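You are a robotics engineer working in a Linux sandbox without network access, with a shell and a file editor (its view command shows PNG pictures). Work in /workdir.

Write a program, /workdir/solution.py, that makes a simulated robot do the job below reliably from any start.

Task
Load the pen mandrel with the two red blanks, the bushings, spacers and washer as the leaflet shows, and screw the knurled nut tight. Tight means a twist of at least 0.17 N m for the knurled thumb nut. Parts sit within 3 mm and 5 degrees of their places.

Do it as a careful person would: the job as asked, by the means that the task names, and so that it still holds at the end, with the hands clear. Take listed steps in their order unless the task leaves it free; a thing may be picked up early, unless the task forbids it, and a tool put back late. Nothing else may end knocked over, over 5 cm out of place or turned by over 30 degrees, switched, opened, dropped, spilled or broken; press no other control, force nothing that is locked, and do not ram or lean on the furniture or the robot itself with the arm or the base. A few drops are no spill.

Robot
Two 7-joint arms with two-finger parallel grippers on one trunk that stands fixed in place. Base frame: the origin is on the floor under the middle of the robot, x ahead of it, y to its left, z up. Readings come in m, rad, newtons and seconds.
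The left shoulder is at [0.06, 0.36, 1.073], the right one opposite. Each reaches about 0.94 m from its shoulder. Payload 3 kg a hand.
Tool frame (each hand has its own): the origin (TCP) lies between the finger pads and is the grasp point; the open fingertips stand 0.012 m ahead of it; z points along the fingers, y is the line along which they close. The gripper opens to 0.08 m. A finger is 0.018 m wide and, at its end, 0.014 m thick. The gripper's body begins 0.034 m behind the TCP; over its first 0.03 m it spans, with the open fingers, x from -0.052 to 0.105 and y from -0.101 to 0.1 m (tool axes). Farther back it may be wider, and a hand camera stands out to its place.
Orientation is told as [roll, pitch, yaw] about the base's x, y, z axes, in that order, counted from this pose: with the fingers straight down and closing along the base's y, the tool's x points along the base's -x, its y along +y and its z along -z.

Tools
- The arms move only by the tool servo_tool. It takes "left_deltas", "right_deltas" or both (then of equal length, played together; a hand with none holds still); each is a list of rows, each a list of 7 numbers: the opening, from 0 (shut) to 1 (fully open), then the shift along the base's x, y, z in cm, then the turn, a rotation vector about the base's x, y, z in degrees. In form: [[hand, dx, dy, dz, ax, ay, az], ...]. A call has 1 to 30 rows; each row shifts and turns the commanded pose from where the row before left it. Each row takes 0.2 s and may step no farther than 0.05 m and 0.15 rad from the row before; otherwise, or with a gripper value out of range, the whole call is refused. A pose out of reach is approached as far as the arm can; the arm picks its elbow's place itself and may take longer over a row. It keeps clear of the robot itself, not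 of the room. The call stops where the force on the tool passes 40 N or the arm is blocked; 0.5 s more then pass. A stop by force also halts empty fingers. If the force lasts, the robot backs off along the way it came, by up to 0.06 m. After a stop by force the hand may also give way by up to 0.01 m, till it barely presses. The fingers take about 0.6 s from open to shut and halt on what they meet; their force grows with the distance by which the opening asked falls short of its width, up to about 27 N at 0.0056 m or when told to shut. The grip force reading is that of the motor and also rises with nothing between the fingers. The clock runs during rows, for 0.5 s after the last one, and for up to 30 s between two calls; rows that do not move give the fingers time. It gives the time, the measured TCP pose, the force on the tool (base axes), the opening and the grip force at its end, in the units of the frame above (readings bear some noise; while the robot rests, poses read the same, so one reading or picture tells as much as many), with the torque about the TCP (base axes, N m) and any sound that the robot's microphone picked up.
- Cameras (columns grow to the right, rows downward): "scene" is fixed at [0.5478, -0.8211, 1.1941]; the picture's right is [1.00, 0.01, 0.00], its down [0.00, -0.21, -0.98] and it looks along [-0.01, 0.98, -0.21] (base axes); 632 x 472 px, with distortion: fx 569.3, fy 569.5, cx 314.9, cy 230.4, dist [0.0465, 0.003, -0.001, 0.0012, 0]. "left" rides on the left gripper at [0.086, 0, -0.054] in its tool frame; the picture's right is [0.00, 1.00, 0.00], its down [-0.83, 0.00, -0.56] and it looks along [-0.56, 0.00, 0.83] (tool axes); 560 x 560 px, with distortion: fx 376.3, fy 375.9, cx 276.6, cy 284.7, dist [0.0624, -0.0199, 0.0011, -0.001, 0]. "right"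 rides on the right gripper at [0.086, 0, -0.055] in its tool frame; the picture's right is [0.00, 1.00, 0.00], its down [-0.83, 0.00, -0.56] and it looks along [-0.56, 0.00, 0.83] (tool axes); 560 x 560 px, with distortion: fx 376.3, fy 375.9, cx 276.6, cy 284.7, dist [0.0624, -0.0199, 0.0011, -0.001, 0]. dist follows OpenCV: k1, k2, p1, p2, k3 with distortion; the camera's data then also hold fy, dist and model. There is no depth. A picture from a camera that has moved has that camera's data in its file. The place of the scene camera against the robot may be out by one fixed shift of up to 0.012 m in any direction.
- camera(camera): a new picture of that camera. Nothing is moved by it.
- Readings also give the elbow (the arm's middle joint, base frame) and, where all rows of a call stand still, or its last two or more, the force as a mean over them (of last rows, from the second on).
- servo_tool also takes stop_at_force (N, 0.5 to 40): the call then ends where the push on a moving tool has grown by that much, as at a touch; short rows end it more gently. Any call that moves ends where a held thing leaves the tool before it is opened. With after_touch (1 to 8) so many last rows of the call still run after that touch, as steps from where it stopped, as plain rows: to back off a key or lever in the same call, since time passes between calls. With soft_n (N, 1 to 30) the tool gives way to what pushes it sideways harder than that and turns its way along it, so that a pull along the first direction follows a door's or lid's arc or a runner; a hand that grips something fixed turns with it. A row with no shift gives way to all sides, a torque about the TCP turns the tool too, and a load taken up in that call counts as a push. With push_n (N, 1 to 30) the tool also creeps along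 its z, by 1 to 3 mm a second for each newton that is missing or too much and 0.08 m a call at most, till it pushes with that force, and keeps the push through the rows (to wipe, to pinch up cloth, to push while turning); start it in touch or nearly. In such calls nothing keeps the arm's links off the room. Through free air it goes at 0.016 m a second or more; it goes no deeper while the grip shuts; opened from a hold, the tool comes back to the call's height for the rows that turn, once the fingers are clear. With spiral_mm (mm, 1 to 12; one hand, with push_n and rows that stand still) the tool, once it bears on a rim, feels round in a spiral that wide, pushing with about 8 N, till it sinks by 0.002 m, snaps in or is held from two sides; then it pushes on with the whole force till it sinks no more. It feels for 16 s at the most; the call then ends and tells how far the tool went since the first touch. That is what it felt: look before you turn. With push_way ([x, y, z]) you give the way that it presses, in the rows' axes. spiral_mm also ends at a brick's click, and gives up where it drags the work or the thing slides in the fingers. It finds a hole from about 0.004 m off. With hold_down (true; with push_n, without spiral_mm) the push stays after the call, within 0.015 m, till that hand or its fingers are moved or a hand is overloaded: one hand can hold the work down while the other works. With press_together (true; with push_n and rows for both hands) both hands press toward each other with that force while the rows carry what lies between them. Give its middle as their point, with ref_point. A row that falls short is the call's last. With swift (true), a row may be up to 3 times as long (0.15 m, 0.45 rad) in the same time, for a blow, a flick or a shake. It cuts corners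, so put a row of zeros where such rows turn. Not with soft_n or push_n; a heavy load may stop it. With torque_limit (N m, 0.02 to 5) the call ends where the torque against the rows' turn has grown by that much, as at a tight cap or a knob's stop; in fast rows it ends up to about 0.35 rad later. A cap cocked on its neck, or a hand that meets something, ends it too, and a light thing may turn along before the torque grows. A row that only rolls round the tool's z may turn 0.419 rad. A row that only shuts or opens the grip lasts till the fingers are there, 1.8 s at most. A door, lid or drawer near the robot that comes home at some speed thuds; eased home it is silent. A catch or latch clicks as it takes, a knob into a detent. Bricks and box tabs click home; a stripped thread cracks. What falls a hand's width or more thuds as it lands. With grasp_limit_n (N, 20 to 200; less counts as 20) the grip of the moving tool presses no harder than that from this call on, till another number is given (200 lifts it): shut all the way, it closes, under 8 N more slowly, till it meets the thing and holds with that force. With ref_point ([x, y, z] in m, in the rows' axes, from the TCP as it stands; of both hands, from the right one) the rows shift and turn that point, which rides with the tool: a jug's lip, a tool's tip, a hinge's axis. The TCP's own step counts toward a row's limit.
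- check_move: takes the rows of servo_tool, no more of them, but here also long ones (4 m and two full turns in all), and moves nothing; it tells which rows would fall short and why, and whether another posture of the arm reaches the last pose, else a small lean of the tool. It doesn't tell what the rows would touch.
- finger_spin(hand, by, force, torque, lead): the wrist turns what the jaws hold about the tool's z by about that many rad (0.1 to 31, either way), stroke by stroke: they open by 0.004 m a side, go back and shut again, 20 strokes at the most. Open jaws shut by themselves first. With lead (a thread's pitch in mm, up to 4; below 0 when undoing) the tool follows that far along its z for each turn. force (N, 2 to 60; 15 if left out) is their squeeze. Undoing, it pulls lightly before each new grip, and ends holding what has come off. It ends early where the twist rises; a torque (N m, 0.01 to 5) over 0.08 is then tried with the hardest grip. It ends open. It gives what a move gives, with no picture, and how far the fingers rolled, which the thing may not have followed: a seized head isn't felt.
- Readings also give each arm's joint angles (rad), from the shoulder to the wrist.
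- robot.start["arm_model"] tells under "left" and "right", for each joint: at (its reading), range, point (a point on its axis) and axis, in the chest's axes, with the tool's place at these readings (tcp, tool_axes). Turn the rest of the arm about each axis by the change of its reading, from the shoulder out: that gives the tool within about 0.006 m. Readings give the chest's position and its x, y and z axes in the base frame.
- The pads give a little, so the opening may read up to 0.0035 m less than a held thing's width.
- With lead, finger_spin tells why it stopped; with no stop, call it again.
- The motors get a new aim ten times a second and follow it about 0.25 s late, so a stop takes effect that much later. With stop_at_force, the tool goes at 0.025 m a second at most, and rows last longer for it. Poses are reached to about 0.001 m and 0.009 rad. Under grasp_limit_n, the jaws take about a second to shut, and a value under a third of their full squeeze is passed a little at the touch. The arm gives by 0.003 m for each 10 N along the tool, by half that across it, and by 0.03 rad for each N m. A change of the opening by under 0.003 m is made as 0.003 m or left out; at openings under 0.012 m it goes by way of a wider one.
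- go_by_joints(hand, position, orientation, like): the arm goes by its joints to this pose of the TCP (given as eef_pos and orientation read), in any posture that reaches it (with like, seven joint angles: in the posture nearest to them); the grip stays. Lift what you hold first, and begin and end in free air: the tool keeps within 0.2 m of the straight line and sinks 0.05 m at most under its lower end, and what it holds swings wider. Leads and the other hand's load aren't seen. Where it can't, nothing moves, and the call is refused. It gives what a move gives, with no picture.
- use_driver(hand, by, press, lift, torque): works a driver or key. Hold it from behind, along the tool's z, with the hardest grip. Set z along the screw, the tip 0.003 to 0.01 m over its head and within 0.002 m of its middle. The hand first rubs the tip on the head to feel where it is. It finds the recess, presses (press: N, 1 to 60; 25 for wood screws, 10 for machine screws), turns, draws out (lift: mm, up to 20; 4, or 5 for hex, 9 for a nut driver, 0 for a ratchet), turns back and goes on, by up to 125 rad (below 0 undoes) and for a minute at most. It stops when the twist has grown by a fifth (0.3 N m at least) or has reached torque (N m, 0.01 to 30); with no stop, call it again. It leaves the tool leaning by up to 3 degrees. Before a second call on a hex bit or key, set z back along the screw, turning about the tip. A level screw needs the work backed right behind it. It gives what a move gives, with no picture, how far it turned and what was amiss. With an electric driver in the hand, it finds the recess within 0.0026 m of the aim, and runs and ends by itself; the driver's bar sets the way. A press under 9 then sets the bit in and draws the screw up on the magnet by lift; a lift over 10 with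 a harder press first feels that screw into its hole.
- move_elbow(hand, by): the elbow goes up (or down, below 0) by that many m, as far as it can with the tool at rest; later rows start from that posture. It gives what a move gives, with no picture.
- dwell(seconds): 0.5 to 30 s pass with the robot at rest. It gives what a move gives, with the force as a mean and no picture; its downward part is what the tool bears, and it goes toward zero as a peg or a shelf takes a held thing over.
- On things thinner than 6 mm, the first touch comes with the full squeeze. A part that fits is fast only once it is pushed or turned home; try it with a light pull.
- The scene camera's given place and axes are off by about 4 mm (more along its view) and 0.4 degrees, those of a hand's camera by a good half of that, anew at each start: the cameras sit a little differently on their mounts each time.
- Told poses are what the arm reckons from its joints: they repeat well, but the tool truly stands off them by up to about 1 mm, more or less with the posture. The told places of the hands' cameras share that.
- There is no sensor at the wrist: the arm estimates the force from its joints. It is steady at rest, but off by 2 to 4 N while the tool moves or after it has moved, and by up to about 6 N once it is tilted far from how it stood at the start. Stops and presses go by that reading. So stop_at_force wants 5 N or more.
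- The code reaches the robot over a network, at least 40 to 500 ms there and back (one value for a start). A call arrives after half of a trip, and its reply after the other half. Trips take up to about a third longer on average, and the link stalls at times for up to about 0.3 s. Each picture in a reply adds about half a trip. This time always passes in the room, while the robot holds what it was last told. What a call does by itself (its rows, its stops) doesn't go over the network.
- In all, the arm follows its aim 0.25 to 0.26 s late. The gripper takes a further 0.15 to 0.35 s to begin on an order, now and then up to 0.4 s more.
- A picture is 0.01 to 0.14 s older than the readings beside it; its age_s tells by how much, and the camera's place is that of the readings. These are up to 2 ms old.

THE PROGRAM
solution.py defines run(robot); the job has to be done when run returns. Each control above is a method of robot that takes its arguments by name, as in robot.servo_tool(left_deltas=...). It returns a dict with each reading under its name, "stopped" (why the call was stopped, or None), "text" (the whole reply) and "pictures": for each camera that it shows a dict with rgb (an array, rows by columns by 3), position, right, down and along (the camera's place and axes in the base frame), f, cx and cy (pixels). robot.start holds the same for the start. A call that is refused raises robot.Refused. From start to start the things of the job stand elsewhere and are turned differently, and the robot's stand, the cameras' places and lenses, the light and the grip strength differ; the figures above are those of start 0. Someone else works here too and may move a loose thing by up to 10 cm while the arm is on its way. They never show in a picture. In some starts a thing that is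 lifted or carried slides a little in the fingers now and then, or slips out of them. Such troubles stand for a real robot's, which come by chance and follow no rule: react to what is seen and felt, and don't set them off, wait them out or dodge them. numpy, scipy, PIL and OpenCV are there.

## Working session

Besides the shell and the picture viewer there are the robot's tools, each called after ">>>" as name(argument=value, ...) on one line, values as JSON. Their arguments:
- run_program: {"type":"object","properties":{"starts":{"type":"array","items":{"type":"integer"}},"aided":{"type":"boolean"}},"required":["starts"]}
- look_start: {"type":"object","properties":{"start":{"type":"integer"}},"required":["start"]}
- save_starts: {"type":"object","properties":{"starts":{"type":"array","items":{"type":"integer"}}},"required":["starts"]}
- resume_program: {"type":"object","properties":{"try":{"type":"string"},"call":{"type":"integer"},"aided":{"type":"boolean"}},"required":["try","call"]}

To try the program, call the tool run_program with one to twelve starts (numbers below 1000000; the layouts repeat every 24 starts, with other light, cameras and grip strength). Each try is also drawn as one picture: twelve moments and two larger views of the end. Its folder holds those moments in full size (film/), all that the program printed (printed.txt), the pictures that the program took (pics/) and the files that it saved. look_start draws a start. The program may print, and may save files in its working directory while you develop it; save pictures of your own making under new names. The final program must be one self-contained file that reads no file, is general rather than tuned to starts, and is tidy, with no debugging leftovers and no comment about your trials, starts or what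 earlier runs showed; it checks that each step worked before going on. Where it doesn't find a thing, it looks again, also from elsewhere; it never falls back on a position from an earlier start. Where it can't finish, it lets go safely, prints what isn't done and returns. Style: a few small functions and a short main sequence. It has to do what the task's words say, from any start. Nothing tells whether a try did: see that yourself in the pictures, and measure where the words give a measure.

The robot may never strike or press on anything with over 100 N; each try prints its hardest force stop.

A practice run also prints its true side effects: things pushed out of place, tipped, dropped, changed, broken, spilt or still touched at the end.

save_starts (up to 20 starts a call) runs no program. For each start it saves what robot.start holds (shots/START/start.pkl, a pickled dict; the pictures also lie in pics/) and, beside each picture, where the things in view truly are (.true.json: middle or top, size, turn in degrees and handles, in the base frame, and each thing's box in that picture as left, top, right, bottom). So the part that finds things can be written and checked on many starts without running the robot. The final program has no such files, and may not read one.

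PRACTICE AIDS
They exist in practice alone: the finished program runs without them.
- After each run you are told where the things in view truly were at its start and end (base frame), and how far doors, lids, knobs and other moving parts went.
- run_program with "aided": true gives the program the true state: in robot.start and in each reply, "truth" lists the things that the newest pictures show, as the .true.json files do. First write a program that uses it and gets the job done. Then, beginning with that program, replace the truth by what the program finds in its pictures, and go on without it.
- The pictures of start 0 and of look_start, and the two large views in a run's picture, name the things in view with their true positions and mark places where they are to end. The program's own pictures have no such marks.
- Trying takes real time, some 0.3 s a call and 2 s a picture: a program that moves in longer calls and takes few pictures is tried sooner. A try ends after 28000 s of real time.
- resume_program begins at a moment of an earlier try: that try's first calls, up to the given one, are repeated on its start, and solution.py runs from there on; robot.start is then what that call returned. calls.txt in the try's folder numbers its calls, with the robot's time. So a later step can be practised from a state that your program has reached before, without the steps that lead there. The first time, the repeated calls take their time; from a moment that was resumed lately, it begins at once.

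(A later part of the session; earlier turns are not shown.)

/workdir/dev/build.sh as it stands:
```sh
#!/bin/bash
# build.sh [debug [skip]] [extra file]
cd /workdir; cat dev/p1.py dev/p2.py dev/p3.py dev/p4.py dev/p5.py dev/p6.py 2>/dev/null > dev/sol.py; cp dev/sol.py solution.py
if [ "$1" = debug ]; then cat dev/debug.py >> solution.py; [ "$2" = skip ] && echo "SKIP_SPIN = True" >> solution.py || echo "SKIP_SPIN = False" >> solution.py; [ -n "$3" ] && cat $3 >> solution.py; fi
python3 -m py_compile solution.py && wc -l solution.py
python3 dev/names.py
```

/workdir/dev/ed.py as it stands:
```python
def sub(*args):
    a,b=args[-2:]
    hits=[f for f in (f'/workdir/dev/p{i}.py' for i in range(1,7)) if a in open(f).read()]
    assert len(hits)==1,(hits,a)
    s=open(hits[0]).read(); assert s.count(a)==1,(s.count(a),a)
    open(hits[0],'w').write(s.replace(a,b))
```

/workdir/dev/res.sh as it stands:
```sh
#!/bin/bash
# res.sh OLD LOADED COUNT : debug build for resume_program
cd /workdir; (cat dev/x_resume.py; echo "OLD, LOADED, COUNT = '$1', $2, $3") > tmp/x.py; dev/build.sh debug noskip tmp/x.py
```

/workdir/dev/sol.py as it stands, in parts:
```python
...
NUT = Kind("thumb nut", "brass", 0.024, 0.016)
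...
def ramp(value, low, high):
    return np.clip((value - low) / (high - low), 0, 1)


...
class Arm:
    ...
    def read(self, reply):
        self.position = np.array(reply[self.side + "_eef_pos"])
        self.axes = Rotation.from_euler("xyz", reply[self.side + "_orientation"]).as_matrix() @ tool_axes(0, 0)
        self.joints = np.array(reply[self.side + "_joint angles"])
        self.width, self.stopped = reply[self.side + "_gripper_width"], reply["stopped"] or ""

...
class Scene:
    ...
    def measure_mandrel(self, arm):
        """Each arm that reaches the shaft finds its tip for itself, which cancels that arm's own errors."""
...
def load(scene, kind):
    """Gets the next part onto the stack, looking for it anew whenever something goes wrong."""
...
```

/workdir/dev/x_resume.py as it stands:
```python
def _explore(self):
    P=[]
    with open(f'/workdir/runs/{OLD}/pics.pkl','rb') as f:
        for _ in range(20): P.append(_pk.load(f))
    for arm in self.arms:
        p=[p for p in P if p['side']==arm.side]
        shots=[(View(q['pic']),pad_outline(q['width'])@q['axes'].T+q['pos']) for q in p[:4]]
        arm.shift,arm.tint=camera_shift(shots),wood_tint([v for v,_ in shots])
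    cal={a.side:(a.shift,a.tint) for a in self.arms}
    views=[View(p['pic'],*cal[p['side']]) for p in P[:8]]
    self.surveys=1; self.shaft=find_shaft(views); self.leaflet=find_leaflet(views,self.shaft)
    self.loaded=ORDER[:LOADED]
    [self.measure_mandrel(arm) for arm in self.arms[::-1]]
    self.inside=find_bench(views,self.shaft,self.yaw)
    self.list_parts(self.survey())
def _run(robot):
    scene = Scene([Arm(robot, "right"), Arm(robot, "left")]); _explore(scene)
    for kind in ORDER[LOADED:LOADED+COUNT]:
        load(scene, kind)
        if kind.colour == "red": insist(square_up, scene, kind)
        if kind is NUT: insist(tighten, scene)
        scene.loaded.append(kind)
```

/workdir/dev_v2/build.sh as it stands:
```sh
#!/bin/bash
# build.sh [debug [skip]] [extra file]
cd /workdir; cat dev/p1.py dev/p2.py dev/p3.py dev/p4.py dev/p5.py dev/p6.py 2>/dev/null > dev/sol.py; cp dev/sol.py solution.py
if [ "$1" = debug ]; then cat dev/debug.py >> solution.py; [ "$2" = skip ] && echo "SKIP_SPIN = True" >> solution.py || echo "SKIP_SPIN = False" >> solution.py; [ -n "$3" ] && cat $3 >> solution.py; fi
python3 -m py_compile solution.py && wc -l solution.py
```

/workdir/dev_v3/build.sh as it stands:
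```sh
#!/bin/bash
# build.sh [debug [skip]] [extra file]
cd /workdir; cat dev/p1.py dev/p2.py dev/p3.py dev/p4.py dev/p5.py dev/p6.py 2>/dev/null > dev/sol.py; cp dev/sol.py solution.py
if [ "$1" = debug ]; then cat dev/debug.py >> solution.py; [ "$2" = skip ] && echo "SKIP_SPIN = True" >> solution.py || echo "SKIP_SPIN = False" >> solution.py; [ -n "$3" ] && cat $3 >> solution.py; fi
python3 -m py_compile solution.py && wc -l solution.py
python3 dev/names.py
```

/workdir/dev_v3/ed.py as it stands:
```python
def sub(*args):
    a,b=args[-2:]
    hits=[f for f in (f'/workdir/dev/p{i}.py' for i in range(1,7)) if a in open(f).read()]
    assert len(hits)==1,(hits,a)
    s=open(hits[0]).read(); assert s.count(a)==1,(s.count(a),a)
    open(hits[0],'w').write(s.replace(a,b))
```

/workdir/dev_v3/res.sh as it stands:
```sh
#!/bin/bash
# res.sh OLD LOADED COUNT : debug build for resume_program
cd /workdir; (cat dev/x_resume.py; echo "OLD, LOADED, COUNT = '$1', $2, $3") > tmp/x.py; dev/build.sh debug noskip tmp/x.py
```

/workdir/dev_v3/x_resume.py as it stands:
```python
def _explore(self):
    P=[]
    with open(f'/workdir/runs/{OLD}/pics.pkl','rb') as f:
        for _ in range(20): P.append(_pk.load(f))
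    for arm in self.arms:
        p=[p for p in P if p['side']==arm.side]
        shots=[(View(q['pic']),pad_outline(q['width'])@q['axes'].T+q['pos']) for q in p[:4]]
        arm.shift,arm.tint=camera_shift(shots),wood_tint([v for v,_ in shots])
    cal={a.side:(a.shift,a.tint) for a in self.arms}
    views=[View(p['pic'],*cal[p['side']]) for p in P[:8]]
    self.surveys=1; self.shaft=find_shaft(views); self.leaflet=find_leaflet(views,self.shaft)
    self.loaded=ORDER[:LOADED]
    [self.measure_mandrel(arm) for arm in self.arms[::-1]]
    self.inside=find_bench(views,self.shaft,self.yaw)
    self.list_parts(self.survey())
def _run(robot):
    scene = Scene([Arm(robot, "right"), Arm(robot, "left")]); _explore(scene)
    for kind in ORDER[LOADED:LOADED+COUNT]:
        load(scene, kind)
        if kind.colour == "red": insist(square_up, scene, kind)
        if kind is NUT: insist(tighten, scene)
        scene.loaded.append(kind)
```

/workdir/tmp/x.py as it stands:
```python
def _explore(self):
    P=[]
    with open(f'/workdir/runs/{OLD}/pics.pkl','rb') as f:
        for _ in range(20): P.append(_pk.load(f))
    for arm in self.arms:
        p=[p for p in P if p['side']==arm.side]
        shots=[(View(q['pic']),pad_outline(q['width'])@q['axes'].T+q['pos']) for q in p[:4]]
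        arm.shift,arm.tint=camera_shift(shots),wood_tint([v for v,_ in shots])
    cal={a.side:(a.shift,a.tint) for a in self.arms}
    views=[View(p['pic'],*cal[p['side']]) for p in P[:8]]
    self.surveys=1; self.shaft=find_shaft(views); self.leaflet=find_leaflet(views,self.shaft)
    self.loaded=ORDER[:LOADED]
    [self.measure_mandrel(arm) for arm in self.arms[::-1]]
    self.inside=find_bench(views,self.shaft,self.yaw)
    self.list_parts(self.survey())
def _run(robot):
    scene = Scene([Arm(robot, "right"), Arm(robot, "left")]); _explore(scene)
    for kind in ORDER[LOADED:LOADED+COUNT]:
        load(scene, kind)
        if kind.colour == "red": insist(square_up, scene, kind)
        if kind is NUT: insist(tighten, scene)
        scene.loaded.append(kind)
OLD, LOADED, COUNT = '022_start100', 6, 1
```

```bash
cd /workdir && python3 - <<'E'
import sys; sys.path.insert(0,'dev')
from ed import sub
sub("(0.004 if kind is NUT else 0.006)","(0.003 if kind is NUT else 0.006)")
sub("ramp(ribs, 0.03, 0.07)","ramp(ribs, 0.04, 0.09)")
E
dev/build.sh debug noskip; nproc; time N=4 timeout 560 python3 dev/t_survey.py $(cd runs; ls -d 024_* 018_start35 018_start28)
```

```text
1280 solution.py
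2
black spacer False 36 [0.86 0.1 ] [1.08 1.68] [1.2  2.69]
black spacer True 2 [1.05 0.59] [1.06 0.66] [1.07 0.73]
brass bushing False 17 [1.02 0.26] [1.23 1.48] [1.35 2.88]
brass bushing True 1 [0.93 2.67] [0.93 2.67] [0.93 2.67]
long blank False 15 [0.84 0.55] [1.11 1.38] [1.25 2.86]
long blank True 2 [0.83 1.22] [0.84 1.4 ] [0.86 1.58]
short blank False 19 [0.84 0.23] [1.05 1.77] [1.18 3.  ]
steel bushing False 34 [0.95 0.49] [1.13 1.68] [1.23 3.68]
thumb nut False 28 [1.11 0.22] [1.29 1.43] [1.39 2.45]
thumb nut True 4 [0.8  0.18] [0.98 1.89] [1.34 2.85]
time 0 32 [2.84 1.  ] [12.47  6.69] [24.05 11.  ]
white washer False 25 [0.99 0.7 ] [1.15 1.65] [1.35 2.63]
x long blank True True False 1 [0.73] [0.73] [0.73]
x steel bushing True False False 29 [0.55] [0.59] [0.65]
x white washer False True False 1 [0.64] [0.64] [0.64]
real	7m6.442s
user	7m4.067s
sys	0m2.686s
```

```bash
cd /workdir; grep -n "nut" runs/024_start123/dbg.txt | cut -c1-170 | tail -22; sed -n 408,424p runs/024_start123/calls.txt | cut -c1-120; dev/res.sh 024_start123 8 1
```

```text
200:[451 1013.0]   plan_shift = (<thumb nut [0.7419 0.0266 0.808 ] 0.0 lean 180> <right h80 t22 s0.1 m-2.9> <right h215 t-49 s0.6 m8.2> <thumb nut [ 0.74  -0.042  0.812] 
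201:[451 1013.0] > approach (<thumb nut [0.7419 0.0266 0.808 ] 0.0 lean 180> <right h80 t22 s0.1 m-2.9>)
202:[458 1041.4]   fit_part = (<thumb nut [0.744  0.0278 0.808 ] 0.0 lean 180> 1.135)
203:[460 1045.2]   fit_part = (<thumb nut [0.7442 0.0284 0.808 ] 0.0 lean 180> 0.932)
204:[460 1045.2]   identify = (<thumb nut [0.7432 0.0244 0.808 ] 0.0 lean 0> 1.088)
205:[460 1045.2]   approach = <thumb nut [0.7432 0.0244 0.808 ] 0.0 lean 0>
206:[460 1045.2] > approach (<thumb nut [0.7432 0.0244 0.808 ] 0.0 lean 0> <right h80 t20 s0.1 m2.5>)
207:[464 1062.3]   fit_part = (<thumb nut [0.7433 0.0243 0.808 ] 0.0 lean 0> 1.126)
208:[466 1066.2]   fit_part = (<thumb nut [0.743  0.0238 0.808 ] 0.0 lean 0> 1.027)
209:[466 1066.2]   identify = (<thumb nut [0.7432 0.0242 0.808 ] 0.0 lean 0> 1.074)
210:[468 1070.7]   fit_part = (<thumb nut [0.7432 0.0244 0.808 ] 0.0 lean 0> 0.976)
211:[468 1070.7]   approach = <thumb nut [0.7432 0.0244 0.808 ] 0.0 lean 0>
212:[468 1070.7] > pick (<thumb nut [0.7432 0.0244 0.808 ] 0.0 lean 0> <right h80 t20 s0.1 m2.5>)
214:[470 1074.7] > thread (<right h75 t20 s0.1 m11.0> thumb nut [0.0014 0.     0.0072])
215:[472 1077.4]    TRUE held knurled thumb nut [-1.2 -0.7  8.3] tilt 180 w 0.0241
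221:[476 1087.4] > on_stack (thumb nut)
224:[491 1115.8]   gap_under_nut = -0.002
230:[503 1419.0] SETBACK in tighten the nut is not tight
232:[511 1433.3]   gap_under_nut = -0.002
238:[523 1737.0] SETBACK in tighten the nut is not tight
240:[531 1751.3]   gap_under_nut = -0.002
246:[543 2054.9] SETBACK in tighten the nut is not tight
408 937.6 s servo_tool
409 937.9 s camera
410 942.1 s servo_tool
411 942.5 s camera
412 944.4 s servo_tool
413 946.4 s servo_tool
414 949.5 s servo_tool
415 949.9 s camera
416 951.3 s servo_tool
417 953.0 s servo_tool
418 954.9 s servo_tool
419 957.0 s servo_tool
420 958.4 s servo_tool
421 958.8 s camera
422 961.1 s servo_tool
423 961.5 s camera
424 963.6 s servo_tool
1303 solution.py
```

>>> resume_program(try="024_start123", call=424, aided=true)

```text
start 123: the program ran to its end; ended at 1005 s after 23 calls; force stops 0; side effects: none; picture: runs/025_start123/film.png
truly, at the start (base frame, m): black spacer middle [0.774, -0.212, 0.807], turned 30.0 degrees; steel bushing middle [0.682, 0.255, 0.806], turned 84.0 degrees; long drilled blank middle [0.685, 0.199, 0.826], turned 144.0 degrees; brass bushing middle [0.764, -0.151, 0.806], turned 68.0 degrees; short drilled blank middle [0.741, -0.003, 0.819], turned 75.0 degrees; steel bushing middle [0.697, 0.005, 0.806], turned 129.0 degrees; black spacer middle [0.736, 0.209, 0.807], turned 94.0 degrees; thick white washer middle [0.683, 0.043, 0.804], turned 136.0 degrees; knurled thumb nut middle [0.719, -0.198, 0.808], turned 90.0 degrees
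truly, at the end (base frame, m): 
truly, parts that move: start button slides from 0 (shut) to 4 (open) mm: -0 at the start, -0 to -0 on the way, -0 at the end; stop button slides from 0 (shut) to 4 (open) mm: -0 at the start, -0 to -0 on the way, -0 at the end; direction switch turns from 0 (shut) to 80 (open) degrees: 0 at the start, 0 to 0 on the way, 0 at the end
CRASH TypeError("unsupported operand type(s) for +: 'NoneType' and 'float'")
```

```bash
cd /workdir && cut -c1-200 runs/025_start123/dbg.txt | tail -40; cut -c1-200 runs/024_start123/dbg.txt | head -14
```

```text
[0 0]   camera_shift = [-0.0004 -0.0016  0.0012]
[0 0]   camera_shift = [ 0.0015 -0.0006 -0.    ]
[0 0]   find_shaft = [0.746 0.1  ]
[9 978.3]   fit_tip = ([0.7505 0.1045 1.015 ] 0.242)
[23 1004.8]   fit_tip = ([0.7455 0.0998 1.015 ] 0.217)
[23 1004.8] CRASH Traceback (most recent call last):
  File "solution.py", line 1276, in run
    try: _run(_R(robot))
         ~~~~^^^^^^^^^^^
  File "solution.py", line 1297, in _run
    scene = Scene([Arm(robot, "right"), Arm(robot, "left")]); _explore(scene)
                                                              ~~~~~~~~^^^^^^^
  File "solution.py", line 1294, in _explore
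    self.inside=find_bench(views,self.shaft,self.yaw)
                ~~~~~~~~~~^^^^^^^^^^^^^^^^^^^^^^^^^^^
  File "solution.py", line 300, in find_bench
    best = max((edges(yaw + off) for off in np.radians(range(-12, 13))), key=lambda sides: sides[0][1])
  File "solution.py", line 300, in <genexpr>
    best = max((edges(yaw + off) for off in np.radians(range(-12, 13))), key=lambda sides: sides[0][1])
                      ~~~~^~~~~
TypeError: unsupported operand type(s) for +: 'NoneType' and 'float'

[23 1004.8] END real 28 cpu 3
[12 19.0]   camera_shift = [-0.0004 -0.0016  0.0012]
[25 42.8]   camera_shift = [ 0.0015 -0.0006 -0.    ]
[25 42.8]   find_shaft = [0.746 0.1  ]
[34 57.9]   fit_tip = ([0.7501 0.1001 1.015 ] 0.606)
[34 57.9]   fit_block = -0.005
[48 84.5]   fit_tip = ([0.7505 0.0999 1.015 ] 0.506)
[48 84.5]   find_parts = ()
[48 84.5]   find_parts = ((0.838 <short blank [ 0.7386 -0.0036  0.819 ] 69.7 lean 0>) (0.844 <long blank [0.6845 0.1979 0.826 ] -37.5 lean 0>) (1.192 <thumb nut [ 0.7168 -0.1984  0.808 ] 0.0 lean 0>) 
[48 84.5] > approach (<black spacer [0.7347 0.2072 0.807 ] 0.0 lean 0> <left h-150 t10 s0.0 m6.6>)
[56 140.8]   fit_part = (<black spacer [0.7356 0.2078 0.807 ] 0.0 lean 0> 0.874)
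[58 144.6]   fit_part = (<black spacer [0.7355 0.2083 0.807 ] 0.0 lean 0> 0.822)
[58 144.6]   identify = (<black spacer [0.7356 0.208  0.807 ] 0.0 lean 0> 0.849)
[60 148.7]   fit_part = (<black spacer [0.7358 0.2082 0.807 ] 0.0 lean 0> 0.729)
[60 148.7]   approach = <black spacer [0.7358 0.2082 0.807 ] 0.0 lean 0>
```

```bash
cd /workdir && python3 - <<'E'
s=open('dev/x_resume.py').read()
s=s.replace("for _ in range(20): P.append(_pk.load(f))","for _ in range(70): P.append(_pk.load(f))")
s=s.replace("    [self.measure_mandrel(arm) for arm in self.arms[::-1]]\n","""    global fit_tip
    real=fit_tip
    for arm in self.arms[::-1]:
        tips=[p['tip'] for p in P if p['side']==arm.side and p['tip'] is not None]
        fit_tip=(lambda *a:(tips[0],1)) if tips else real
        self.measure_mandrel(arm)
""")
open('dev/x_resume.py','w').write(s)
E
dev/res.sh 024_start123 8 1
```

```text
1308 solution.py
```

>>> resume_program(try="024_start123", call=424, aided=true)

```text
start 123: the program ran to its end; ended at 1598 s after 207 calls; force stops 0; side effects: none; picture: runs/026_start123/film.png
truly, at the start (base frame, m): black spacer middle [0.774, -0.212, 0.807], turned 30.0 degrees; steel bushing middle [0.682, 0.255, 0.806], turned 84.0 degrees; long drilled blank middle [0.685, 0.199, 0.826], turned 144.0 degrees; brass bushing middle [0.764, -0.151, 0.806], turned 68.0 degrees; short drilled blank middle [0.741, -0.003, 0.819], turned 75.0 degrees; steel bushing middle [0.697, 0.005, 0.806], turned 129.0 degrees; black spacer middle [0.736, 0.209, 0.807], turned 94.0 degrees; thick white washer middle [0.683, 0.043, 0.804], turned 136.0 degrees; knurled thumb nut middle [0.719, -0.198, 0.808], turned 90.0 degrees
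truly, at the end (base frame, m): black spacer middle [0.75, 0.1, 0.987], turned -70.0 degrees; long drilled blank middle [0.75, 0.1, 0.892], turned 178.0 degrees; brass bushing middle [0.75, 0.1, 0.924], turned 82.0 degrees; short drilled blank middle [0.75, 0.1, 0.949], turned 90.0 degrees; steel bushing middle [0.75, 0.1, 0.974], turned 140.0 degrees; black spacer middle [0.75, 0.1, 0.847], turned 80.0 degrees; thick white washer middle [0.75, 0.1, 0.998], turned 137.0 degrees; knurled thumb nut middle [0.75, 0.1, 1.011], turned 180.0 degrees; mandrel leaflet middle [0.93, -0.015, 0.923], turned -87.0 degrees
truly, parts that move: start button slides from 0 (shut) to 4 (open) mm: -0 at the start, -0 to -0 on the way, -0 at the end; stop button slides from 0 (shut) to 4 (open) mm: -0 at the start, -0 to -0 on the way, -0 at the end; direction switch turns from 0 (shut) to 80 (open) degrees: 0 at the start, 0 to 0 on the way, 0 at the end
Trying again: the right hand did not get to its aim: stopped in row 2 (right hand): the force on the tool changed by as much as was asked; the commanded pose now lies on the row's line, as far along as the tool got
Trying again: the thumb nut is no longer where it was
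```

```bash
cd /workdir; cut -c1-230 runs/026_start123/dbg.txt
```

```text
[0 0]   camera_shift = [-0.0004 -0.0016  0.0012]
[0 0]   camera_shift = [ 0.0015 -0.0006 -0.    ]
[0 0]   find_shaft = [0.746 0.1  ]
[9 978.6]   fit_block = -0.004
[47 1045.7]   find_parts = ()
[47 1045.7]   find_parts = ((1.119 <thumb nut [0.7419 0.0264 0.808 ] 0.0 lean 180>) (0.568 <steel bushing [ 0.6409 -0.2889  0.806 ] 119.1 lean 90>))
[47 1045.7]   plan_shift = (<thumb nut [0.7419 0.0264 0.808 ] 0.0 lean 180> <right h80 t22 s0.1 m-2.7> <right h215 t-49 s0.6 m8.2> <thumb nut [ 0.74  -0.042  0.812] 395.0 lean 90>)
[47 1045.7] > approach (<thumb nut [0.7419 0.0264 0.808 ] 0.0 lean 180> <right h80 t22 s0.1 m-2.7>)
[54 1074.7]   fit_part = (<thumb nut [0.7438 0.0278 0.808 ] 0.0 lean 180> 1.138)
[56 1078.5]   fit_part = (<thumb nut [0.7442 0.0291 0.808 ] 0.0 lean 180> 0.928)
[56 1078.5]   identify = (<thumb nut [0.7438 0.0281 0.808 ] 0.0 lean 180> 1.116)
[57 1082.7]    move right False [0.7439 0.0288 0.8348] err [-0.3 -0.3 18.7] [-2.4, -0.9, 0.0] row 2 (right hand): the force on the tool changed by as much as 
[57 1082.7] SETBACK in approach the right hand did not get to its aim: stopped in row 2 (right hand): the force on the tool changed by as much as was asked; the commanded pose now lies on the row's line
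[58 1084.0] > on_stack (thumb nut)
[67 1104.5]   on_stack = False
[95 1156.2]   find_parts = ()
[95 1156.2]   find_parts = ((1.126 <thumb nut [0.7413 0.0265 0.808 ] 0.0 lean 180>) (0.589 <steel bushing [ 0.6401 -0.2874  0.806 ] 109.9 lean 90>) (0.589 <steel bushing [ 0.6401 -0.2874  0.806 ] 109.9 lean 90>))
[95 1156.2]   plan_shift = (<thumb nut [0.7413 0.0265 0.808 ] 0.0 lean 180> <right h90 t22 s0.2 m-9.4> <right h180 t-49 s-0.4 m3.3> <thumb nut [ 0.74  -0.042  0.812] 360.0 lean 90>)
[95 1156.2] > approach (<thumb nut [0.7413 0.0265 0.808 ] 0.0 lean 180> <right h90 t22 s0.2 m-9.4>)
[102 1183.6]   fit_part = (<thumb nut [0.7436 0.0283 0.808 ] 0.0 lean 180> 1.213)
[104 1187.4]   fit_part = (<thumb nut [0.7435 0.0283 0.808 ] 0.0 lean 180> 1.061)
[104 1187.4]   identify = (<thumb nut [0.7436 0.0283 0.808 ] 0.0 lean 180> 1.106)
[106 1192.2]   fit_part = (<thumb nut [0.7435 0.0284 0.808 ] 0.0 lean 180> 1.041)
[106 1192.2]   approach = <thumb nut [0.7435 0.0284 0.808 ] 0.0 lean 180>
[106 1192.2] > pick (<thumb nut [0.7435 0.0284 0.808 ] 0.0 lean 180> <right h90 t22 s0.2 m-9.4>)
[108 1196.1]   pick = [0.0019 0.     0.0073]
[108 1196.1] > put_down (<right h180 t-49 s-0.4 m3.3>)
[115 1215.9]   put_down = None
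[115 1215.9] > approach (<thumb nut [ 0.74  -0.042  0.812] 360.0 lean 90> <right h0 t-10 s0.0 m11.4>)
[120 1236.0]   fit_part = (<thumb nut [ 0.7211 -0.0441  0.812 ] 370.6 lean 90> 0.918)
[120 1236.0] SETBACK in approach the thumb nut is no longer where it was
[121 1237.9] > on_stack (thumb nut)
[130 1258.0]   on_stack = False
[158 1311.3]   find_parts = ()
[158 1311.3]   find_parts = ((1.244 <thumb nut [ 0.7211 -0.0438  0.808 ] 0.0 lean 0>) (0.586 <steel bushing [ 0.6396 -0.2881  0.806 ] 109.5 lean 90>) (0.586 <steel bushing [ 0.6396 -0.2881  0.806 ] 109.6 lean 90>))
[158 1311.3] > approach (<thumb nut [ 0.7211 -0.0438  0.808 ] 0.0 lean 0> <left h-30 t0 s0.0 m9.6>)
[163 1333.3]   fit_part = (<thumb nut [ 0.7233 -0.0431  0.808 ] 0.0 lean 0> 1.509)
[165 1337.0]   fit_part = (<thumb nut [ 0.7229 -0.0427  0.808 ] 0.0 lean 0> 1.462)
[165 1337.0]   identify = (<thumb nut [ 0.7231 -0.0429  0.808 ] 0.0 lean 0> 1.474)
[167 1341.8]   fit_part = (<thumb nut [ 0.723  -0.0428  0.808 ] 0.0 lean 0> 1.446)
[167 1341.8]   approach = <thumb nut [ 0.723  -0.0428  0.808 ] 0.0 lean 0>
[167 1341.8] > pick (<thumb nut [ 0.723  -0.0428  0.808 ] 0.0 lean 0> <left h-30 t0 s0.0 m9.6>)
[169 1345.9]   pick = [-0.0008  0.      0.0058]
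[169 1345.9] > thread (<left h-15 t0 s0.0 m10.1> thumb nut [-0.0008  0.      0.0058])
[171 1349.0]    TRUE held knurled thumb nut [-0.8 -0.2  6.1] tilt 1 w 0.0238
[171 1349.0]    move left True [0.7493 0.1004 1.0431] err [0.  0.1 0.3] [2.0, 1.0, -0.5] 
[172 1353.2]    move left True [0.7496 0.1    1.0227] err [ 0.3 -0.3  1.9] [2.3, 2.0, 3.5] 
[173 1354.8]   thread = None
[173 1354.8] > on_stack (thumb nut)
[181 1365.9]   on_stack = True
[181 1365.9] > tighten ()
[187 1374.6]   gap_under_nut = 0.005
[195 1457.3]    spin [0.7505, 0.0998, 1.0194] [0.0, 0.014, 2.439] 17.977 [-0.18, 0.07, 0.19] [1.0, 1.7, -0.8] None
[196 1523.2]    spin [0.7498, 0.1005, 1.0171] [0.004, 0.012, 2.431] 15.708 [-0.3, 0.09, 0.04] [1.4, 1.5, 0.5] None
[197 1560.7]    spin [0.7503, 0.1001, 1.0166] [-0.002, -0.014, -0.988] 4.102 [-0.19, 0.11, 0.08] [1.1, 0.7, -0.8] the twist at the wrist rose to the torque asked for
[198 1573.7]    spin [0.7505, 0.0996, 1.0166] [0.0, -0.016, -1.031] 0.017 [-0.19, 0.06, 0.12] [0.8, 1.3, -0.9] the twist at the wrist rose to the torque asked for
[199 1586.6]    spin [0.7508, 0.0991, 1.0166] [0.0, -0.016, -1.042] 0.0 [-0.18, 0.15, 0.15] [1.4, 1.6, -0.7] the twist at the wrist rose to the torque asked for
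[207 1597.4]   gap_under_nut = -0.001
[207 1597.4]   tighten = None
[207 1597.4] END real 543 cpu 29
```

```bash
cd /workdir && dev/build.sh && rm -rf dev_v4 && cp -r dev dev_v4 && grep -nE "truth|open\(|pickle|DEV|_p\(" solution.py; md5sum solution.py
```

```text
1204 solution.py
051cd014b49d0a00400c973065ec93f7  solution.py
```

>>> run_program(starts=[12,13,14,15])

```text
start 12: the program ran to its end; ended at 867 s after 335 calls; force stops 0; side effects: none; picture: runs/027_start12/film.png
truly, at the start (base frame, m): black spacer middle [0.699, -0.086, 0.807], turned 170.0 degrees; steel bushing middle [0.52, 0.087, 0.806], turned 15.0 degrees; long drilled blank middle [0.447, 0.255, 0.826], turned -49.0 degrees; brass bushing middle [0.58, -0.081, 0.806], turned -105.0 degrees; short drilled blank middle [0.556, 0.126, 0.819], turned 32.0 degrees; steel bushing middle [0.484, 0.044, 0.806], turned 132.0 degrees; black spacer middle [0.711, -0.012, 0.807], turned -94.0 degrees; thick white washer middle [0.433, 0.117, 0.804], turned 2.0 degrees; knurled thumb nut middle [0.716, -0.173, 0.808], turned 153.0 degrees; mandrel leaflet middle [0.775, 0.153, 0.923], turned -46.0 degrees
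truly, at the end (base frame, m): black spacer middle [0.601, 0.035, 0.847], turned 164.0 degrees; steel bushing middle [0.601, 0.035, 0.974], turned 11.0 degrees; long drilled blank middle [0.601, 0.035, 0.892], turned -45.0 degrees; brass bushing middle [0.601, 0.035, 0.924], turned -91.0 degrees; short drilled blank middle [0.601, 0.035, 0.949], turned 43.0 degrees; steel bushing middle [0.601, 0.035, 0.86], turned 124.0 degrees; black spacer middle [0.601, 0.035, 0.987], turned -85.0 degrees; thick white washer middle [0.601, 0.035, 0.998], turned -15.0 degrees; knurled thumb nut middle [0.601, 0.035, 1.011], turned 151.0 degrees
truly, parts that move: start button slides from 0 (shut) to 4 (open) mm: -0 at the start, -0 to -0 on the way, -0 at the end
Trying again: the black spacer is no longer where it was

start 13: the program ran to its end; ended at 1354 s after 582 calls; force stops 0; side effects: none; picture: runs/027_start13/film.png
truly, at the start (base frame, m): black spacer middle [0.711, -0.045, 0.807], turned 97.0 degrees; steel bushing middle [0.603, 0.228, 0.806], turned -113.0 degrees; long drilled blank middle [0.585, 0.16, 0.826], turned -22.0 degrees; brass bushing middle [0.791, -0.099, 0.806], turned 116.0 degrees; short drilled blank middle [0.566, 0.329, 0.819], turned 142.0 degrees; steel bushing middle [0.629, 0.045, 0.806], turned -161.0 degrees; black spacer middle [0.906, -0.114, 0.807], turned 124.0 degrees; thick white washer middle [0.735, -0.076, 0.804], turned -52.0 degrees; knurled thumb nut middle [0.676, -0.013, 0.808], turned -120.0 degrees
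truly, at the end (base frame, m): black spacer middle [0.672, 0.106, 0.847], turned 149.0 degrees; steel bushing middle [0.672, 0.106, 0.974], turned -102.0 degrees; long drilled blank middle [0.672, 0.106, 0.892], turned -44.0 degrees; brass bushing middle [0.672, 0.106, 0.924], turned 132.0 degrees; short drilled blank middle [0.672, 0.106, 0.949], turned 135.0 degrees; black spacer middle [0.964, -0.146, 0.806], turned -149.0 degrees; thick white washer middle [0.735, -0.076, 0.804], turned -52.0 degrees; knurled thumb nut middle [0.676, -0.013, 0.808], turned -120.0 degrees
Trying again: the black spacer is no longer where it was
Trying again: the right hand did not get to its aim: stopped in row 3 (right hand): the held thing left the tool; the commanded pose is now the measured one
Trying again: no hand has room to take the black spacer
Trying again: no hand has room to take the black spacer
Trying again: no hand has room to take the black spacer
Trying again: no hand has room to take the black spacer
Trying again: no hand has room to take the black spacer
Trying again: no hand has room to take the black spacer
Trying again: no hand has room to take the black spacer
Trying again: no hand has room to take the black spacer
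Trying again: no hand has room to take the black spacer
Not done: the black spacer is not on the mandrel. Still to be fitted: black spacer, white washer, thumb nut

start 14: the program ran to its end; ended at 827 s after 332 calls; force stops 0; side effects: none; picture: runs/027_start14/film.png
truly, at the start (base frame, m): black spacer middle [0.745, 0.166, 0.807], turned 0.0 degrees; steel bushing middle [0.65, 0.261, 0.806], turned -107.0 degrees; long drilled blank middle [0.732, -0.062, 0.826], turned 62.0 degrees; brass bushing middle [0.732, 0.13, 0.806], turned -146.0 degrees; short drilled blank middle [0.619, 0.053, 0.819], turned -112.0 degrees; steel bushing middle [0.619, 0.119, 0.806], turned 129.0 degrees; black spacer middle [0.693, -0.099, 0.807], turned 28.0 degrees; thick white washer middle [0.62, -0.043, 0.804], turned -130.0 degrees; knurled thumb nut middle [0.65, -0.104, 0.808], turned -7.0 degrees; lathe spindle middle [0.85, -0.625, 1.178], turned to 0.0 degrees (shut 0.0, open 360.0)
truly, at the end (base frame, m): black spacer middle [0.7, 0.05, 0.987], turned 0.0 degrees; steel bushing middle [0.7, 0.05, 0.86], turned -123.0 degrees; long drilled blank middle [0.7, 0.05, 0.892], turned 88.0 degrees; brass bushing middle [0.7, 0.05, 0.924], turned -137.0 degrees; short drilled blank middle [0.7, 0.05, 0.949], turned -90.0 degrees; steel bushing middle [0.7, 0.05, 0.974], turned 122.0 degrees; black spacer middle [0.7, 0.05, 0.847], turned 32.0 degrees; thick white washer middle [0.7, 0.05, 0.998], turned -130.0 degrees; knurled thumb nut middle [0.7, 0.05, 1.011], turned -17.0 degrees; speed dial middle [0.686, -0.675, 0.885], turned to 60.0 degrees (shut 0.0, open 270.0); stop button middle [0.693, -0.609, 0.886], slid to -0.0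 (shut 0.0, open 0.004); start button middle [0.693, -0.57, 0.886], slid to -0.0 (shut 0.0, open 0.004)
truly, parts that move: lathe spindle turns from 0 (shut) to 360 (open) degrees: 0 at the start, 0 to 0 on the way, 0 at the end; start button slides from 0 (shut) to 4 (open) mm: -0 at the start, -0 to -0 on the way, -0 at the end; direction switch turns from 0 (shut) to 80 (open) degrees: 0 at the start, 0 to 0 on the way, 0 at the end; speed dial turns from 0 (shut) to 270 (open) degrees: 60 at the start, 60 to 60 on the way, 60 at the end; stop button slides from 0 (shut) to 4 (open) mm: -0 at the start, -0 to -0 on the way, -0 at the end
Trying again: the black spacer is no longer where it was

start 15: the program ran to its end; ended at 848 s after 304 calls; force stops 0; side effects: none; picture: runs/027_start15/film.png
truly, at the start (base frame, m): black spacer middle [0.563, -0.023, 0.807], turned 33.0 degrees; steel bushing middle [0.539, 0.112, 0.806], turned -101.0 degrees; long drilled blank middle [0.549, 0.232, 0.826], turned -137.0 degrees; brass bushing middle [0.594, -0.054, 0.806], turned 100.0 degrees; short drilled blank middle [0.526, 0.151, 0.819], turned 129.0 degrees; steel bushing middle [0.538, 0.034, 0.806], turned -42.0 degrees; black spacer middle [0.685, -0.127, 0.807], turned -98.0 degrees; thick white washer middle [0.79, -0.155, 0.804], turned 39.0 degrees; knurled thumb nut middle [0.835, -0.207, 0.808], turned 24.0 degrees
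truly, at the end (base frame, m): black spacer middle [0.637, 0.0, 0.987], turned 32.0 degrees; steel bushing middle [0.636, 0.0, 0.974], turned -107.0 degrees; long drilled blank middle [0.636, 0.0, 0.892], turned -135.0 degrees; brass bushing middle [0.636, 0.0, 0.924], turned 106.0 degrees; short drilled blank middle [0.636, 0.0, 0.949], turned 136.0 degrees; steel bushing middle [0.636, 0.0, 0.86], turned -58.0 degrees; black spacer middle [0.636, 0.0, 0.847], turned -79.0 degrees; thick white washer middle [0.636, 0.0, 0.998], turned 48.0 degrees; knurled thumb nut middle [0.636, 0.0, 1.011], turned 22.0 degrees
```

View /workdir/runs/027_start13/film.png

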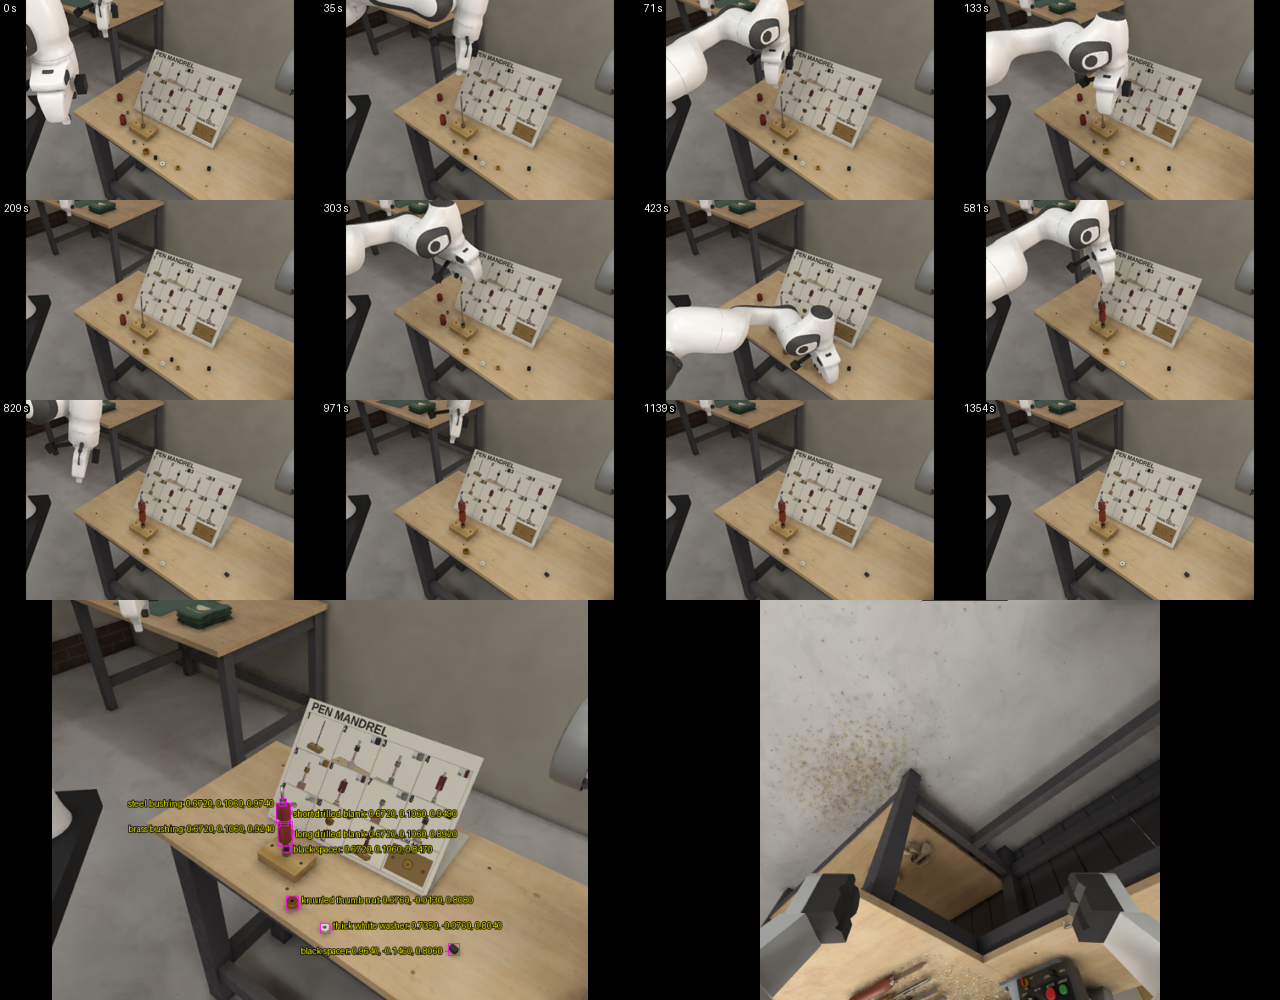

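```bash
cd /workdir; ls runs/027_start13 runs/027_start13/pics | head -30; ls runs/027_start13/pics | tail -24; cat runs/027_start13/pics/$(ls runs/027_start13/pics | grep json | tail -1)
```

```text
runs/027_start13:
calls.txt
film
film.png
pics
printed.txt
solution.py

runs/027_start13/pics:
000_left.json
000_left.png
000_right.json
000_right.png
000_scene.json
000_scene.png
007_right.json
007_right.png
010_right.json
010_right.png
012_right.json
012_right.png
015_right.json
015_right.png
024_left.json
024_left.png
027_left.json
027_left.png
029_left.json
029_left.png
032_left.json
602_left.json
602_left.png
604_left.json
604_left.png
611_right.json
611_right.png
613_right.json
613_right.png
617_right.json
617_right.png
619_right.json
619_right.png
621_right.json
621_right.png
623_right.json
623_right.png
630_left.json
630_left.png
632_left.json
632_left.png
634_left.json
634_left.png
636_left.json
636_left.png
{"position": [0.361, 0.3088, 1.2248], "right": [0.0013, 1.0, 0.0016], "down": [0.9451, -0.0017, 0.3267], "along": [0.3267, 0.0011, -0.9451], "f": 376.3, "cx": 276.6, "cy": 284.7, "fy": 375.9, "dist": [0.0624, -0.0199, 0.0011, -0.001, 0], "model": "radial", "age_s": 0.057}
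```

```bash
cd /workdir; dev/build.sh debug noskip; awk '$2>600 && $2<720' runs/027_start13/calls.txt | cut -c1-150; ls runs/027_start13/pics | grep png | sed -n 55,90p | tr '\n' ' '
```

```text
1280 solution.py
259 606.0 s servo_tool
260 606.4 s camera
261 609.8 s servo_tool
262 610.1 s camera
263 613.7 s servo_tool
264 614.0 s camera
265 615.9 s servo_tool
266 617.5 s servo_tool
267 618.9 s servo_tool
268 620.1 s servo_tool
269 622.2 s servo_tool
270 627.8 s servo_tool
271 629.4 s go_by_joints
272 631.2 s servo_tool
273 632.7 s servo_tool
274 633.0 s camera
275 635.2 s servo_tool
276 635.5 s camera
277 637.5 s servo_tool
278 640.2 s servo_tool
279 641.5 s servo_tool
280 641.8 s camera
281 644.2 s servo_tool
282 644.5 s camera
283 647.1 s servo_tool
284 647.4 s camera
285 650.0 s servo_tool
286 650.3 s camera
287 653.3 s servo_tool
288 655.5 s go_by_joints
289 659.3 s servo_tool
290 661.0 s go_by_joints
291 662.8 s go_by_joints
292 664.6 s servo_tool
293 665.9 s servo_tool
294 666.2 s camera
295 668.6 s servo_tool
296 668.9 s camera
297 671.2 s servo_tool
298 671.6 s camera
299 674.1 s servo_tool
300 674.5 s camera
301 700.5 s servo_tool
302 702.7 s go_by_joints
303 707.9 s servo_tool
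304 710.0 s go_by_joints
305 711.5 s servo_tool
306 711.8 s camera
307 714.0 s servo_tool
308 714.3 s camera
309 716.3 s servo_tool
310 719.1 s servo_tool
245_left.png 247_left.png 265_right.png 268_right.png 276_left.png 279_left.png 281_left.png 294_right.png 296_right.png 302_right.png 304_right.png 307_right.png 317_right.png 319_right.png 323_right.png 325_right.png 328_right.png 330_right.png 338_left.png 340_left.png 342_left.png 344_left.png 351_right.png 353_right.png 357_right.png 359_right.png 361_right.png 363_right.png 371_left.png 373_left.png 375_left.png 377_left.png 384_right.png 386_right.png 390_right.png 392_right.png 
```

>>> run_program(starts=[13], aided=true)

```text
start 13: the program ran to its end; ended at 1103 s after 408 calls; force stops 0; side effects: none; picture: runs/028_start13/film.png
truly, at the start (base frame, m): black spacer middle [0.711, -0.045, 0.807], turned 97.0 degrees; steel bushing middle [0.603, 0.228, 0.806], turned -113.0 degrees; long drilled blank middle [0.585, 0.16, 0.826], turned -22.0 degrees; brass bushing middle [0.791, -0.099, 0.806], turned 116.0 degrees; short drilled blank middle [0.566, 0.329, 0.819], turned 142.0 degrees; steel bushing middle [0.629, 0.045, 0.806], turned -161.0 degrees; black spacer middle [0.906, -0.114, 0.807], turned 124.0 degrees; thick white washer middle [0.735, -0.076, 0.804], turned -52.0 degrees; knurled thumb nut middle [0.676, -0.013, 0.808], turned -120.0 degrees
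truly, at the end (base frame, m): black spacer middle [0.672, 0.106, 0.847], turned 152.0 degrees; steel bushing middle [0.672, 0.106, 0.974], turned -108.0 degrees; long drilled blank middle [0.672, 0.106, 0.892], turned -45.0 degrees; brass bushing middle [0.672, 0.106, 0.924], turned 129.0 degrees; short drilled blank middle [0.672, 0.106, 0.949], turned 136.0 degrees; black spacer middle [0.672, 0.106, 0.987], turned 146.0 degrees; thick white washer middle [0.672, 0.106, 0.998], turned -41.0 degrees; knurled thumb nut middle [0.672, 0.106, 1.011], turned -133.0 degrees
truly, parts that move: start button slides from 0 (shut) to 4 (open) mm: -0 at the start, -0 to -0 on the way, -0 at the end; direction switch turns from 0 (shut) to 80 (open) degrees: 0 at the start, 0 to 0 on the way, 0 at the end; main switch turns from 0 (shut) to 90 (open) degrees: 90 at the start, 90 to 90 on the way, 90 at the end
Trying again: the right hand did not get to its aim: stopped in row 4 (right hand): the held thing left the tool; the commanded pose is now the measured one
Trying again: the right hand did not get to its aim: stopped in row 4 (right hand): the held thing left the tool; the commanded pose is now the measured one
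```

```bash
cd /workdir; grep -nE "approach \(|TRUE held|SETBACK|thread \(|heard|pick =|plan_shift|move .* False" runs/028_start13/dbg.txt | cut -c1-190; python3 - <<'E'
import cv2,numpy as np
ims=[cv2.resize(cv2.imread(f'/workdir/runs/027_start13/pics/{n}_right.png'),(420,420)) for n in (302,304,307)]
cv2.imwrite('/workdir/tmp/s13.png',np.hstack(ims))
E
```

```text
10:[48 81.6] > approach (<black spacer [ 0.7116 -0.0458  0.807 ] 0.0 lean 0> <right h-20 t0 s0.0 m10.1>)
17:[59 136.0]    move right False [ 0.7111 -0.0447  0.8728] err [ 0.3  0.1 -0.7] [-1.1, -0.6, 0.7] row 4 (right hand): the held thing left the tool; the commanded 
18:[59 136.0] SETBACK in pick the right hand did not get to its aim: stopped in row 4 (right hand): the held thing left the tool; the commanded pose is now the measured one
23:[92 188.2] > approach (<black spacer [ 0.7112 -0.0454  0.807 ] 0.0 lean 0> <left h-30 t0 s-0.0 m9.8>)
30:[103 240.6]   pick = [-0.0016  0.      0.0064]
31:[103 240.6] > thread (<left h-15 t0 s-0.0 m10.5> black spacer [-0.0016  0.      0.0064])
32:[105 243.6]    TRUE held black spacer [-0.4  0.1  6.5] tilt 0 w 0.013
36:[108 251.9]    heard thud
40:[117 271.5] > approach (<steel bushing [0.6308 0.045  0.806 ] 0.0 lean 0> <right h40 t10 s0.0 m11.0>)
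47:[129 302.3]   pick = [ 0.0006 -0.      0.0089]
48:[129 302.3] > thread (<right h45 t10 s0.0 m11.9> steel bushing [ 0.0006 -0.      0.0089])
49:[131 303.8]    move right False [0.6287 0.0454 0.9835] err [-42.  -60.1 -60.4] [-1.3, -0.7, 0.1] row 4 (right hand): the held thing left the tool; the commanded 
50:[131 303.8] SETBACK in thread the right hand did not get to its aim: stopped in row 4 (right hand): the held thing left the tool; the commanded pose is now the measured one
55:[163 354.6] > approach (<steel bushing [0.6287 0.0447 0.806 ] 0.0 lean 0> <left h40 t10 s-0.1 m8.8>)
62:[174 409.4]   pick = [0.0001 0.     0.0085]
63:[174 409.4] > thread (<left h45 t10 s-0.1 m10.4> steel bushing [0.0001 0.     0.0085])
64:[176 412.1]    TRUE held steel bushing [0.9 0.4 8.8] tilt 0 w 0.0114
68:[179 420.6]    heard thud
72:[189 441.9] > approach (<long blank [0.5857 0.1597 0.826 ] 69.2 lean 0> <right h-21 t0 s0.0 m9.7>)
79:[200 469.0]   pick = [-0.0003  0.      0.0127]
80:[200 469.0] > thread (<right h-44 t0 s0.0 m11.4> long blank [-0.0003  0.      0.0127])
81:[202 472.1]    TRUE held long drilled blank [ 0.2 -0.3 12.3] tilt 0 w 0.02
85:[205 481.4]    heard thud
92:[212 492.0] > approach (<brass bushing [ 0.7912 -0.0999  0.806 ] 0.0 lean 0> <right h20 t0 s0.0 m10.7>)
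99:[223 519.8]   pick = [-0.0009 -0.      0.0078]
100:[223 519.8] > thread (<right h45 t0 s0.0 m11.7> brass bushing [-0.0009 -0.      0.0078])
101:[225 523.2]    TRUE held brass bushing [-0.2 -0.8  8. ] tilt 0 w 0.0138
108:[235 541.5] > approach (<short blank [0.5675 0.3283 0.819 ] 52.3 lean 0> <left h-38 t0 s0.0 m9.4>)
115:[249 577.6]   pick = [-0.0002  0.      0.0046]
116:[249 577.6] > thread (<left h-44 t0 s-0.0 m9.1> short blank [-0.0002  0.      0.0046])
117:[251 581.2]    TRUE held short drilled blank [ 1.7 -0.   5.1] tilt 0 w 0.02
128:[280 644.3] > approach (<steel bushing [0.6048 0.2273 0.806 ] 0.0 lean 0> <left h-10 t0 s0.0 m9.6>)
135:[294 682.3]   pick = [-0.0008  0.      0.0076]
136:[294 682.3] > thread (<left h-15 t0 s-0.0 m9.4> steel bushing [-0.0008  0.      0.0076])
137:[296 685.4]    TRUE held steel bushing [0.6 0.3 7.7] tilt 0 w 0.0117
144:[307 711.8] > approach (<black spacer [ 0.9061 -0.1155  0.807 ] 0.0 lean 0> <right h180 t-30 s-0.1 m7.6>)
151:[319 743.8]   pick = [-0.0056  0.      0.009 ]
152:[319 743.8] > thread (<right h195 t-30 s-0.1 m11.8> black spacer [-0.0056  0.      0.009 ])
153:[321 747.6]    TRUE held black spacer [-3.5  0.5 10. ] tilt 1 w 0.0125
160:[332 771.3] > approach (<white washer [ 0.7354 -0.0768  0.8045] 0.0 lean 0> <right h20 t0 s0.0 m10.1>)
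167:[343 797.5]   pick = [-0.0006 -0.      0.0097]
168:[343 797.5] > thread (<right h30 t0 s0.0 m11.8> white washer [-0.0006 -0.      0.0097])
169:[345 800.7]    TRUE held thick white washer [0.7 0.2 9.8] tilt 0 w 0.0169
176:[356 818.9] > approach (<thumb nut [ 0.6764 -0.0142  0.808 ] 0.0 lean 0> <right h40 t0 s0.0 m10.3>)
183:[368 846.3]   pick = [-0.0006  0.      0.0056]
184:[368 846.3] > thread (<right h45 t0 s0.0 m11.9> thumb nut [-0.0006  0.      0.0056])
185:[370 849.1]    TRUE held knurled thumb nut [ 1.  -0.4  5.3] tilt 0 w 0.0242
```

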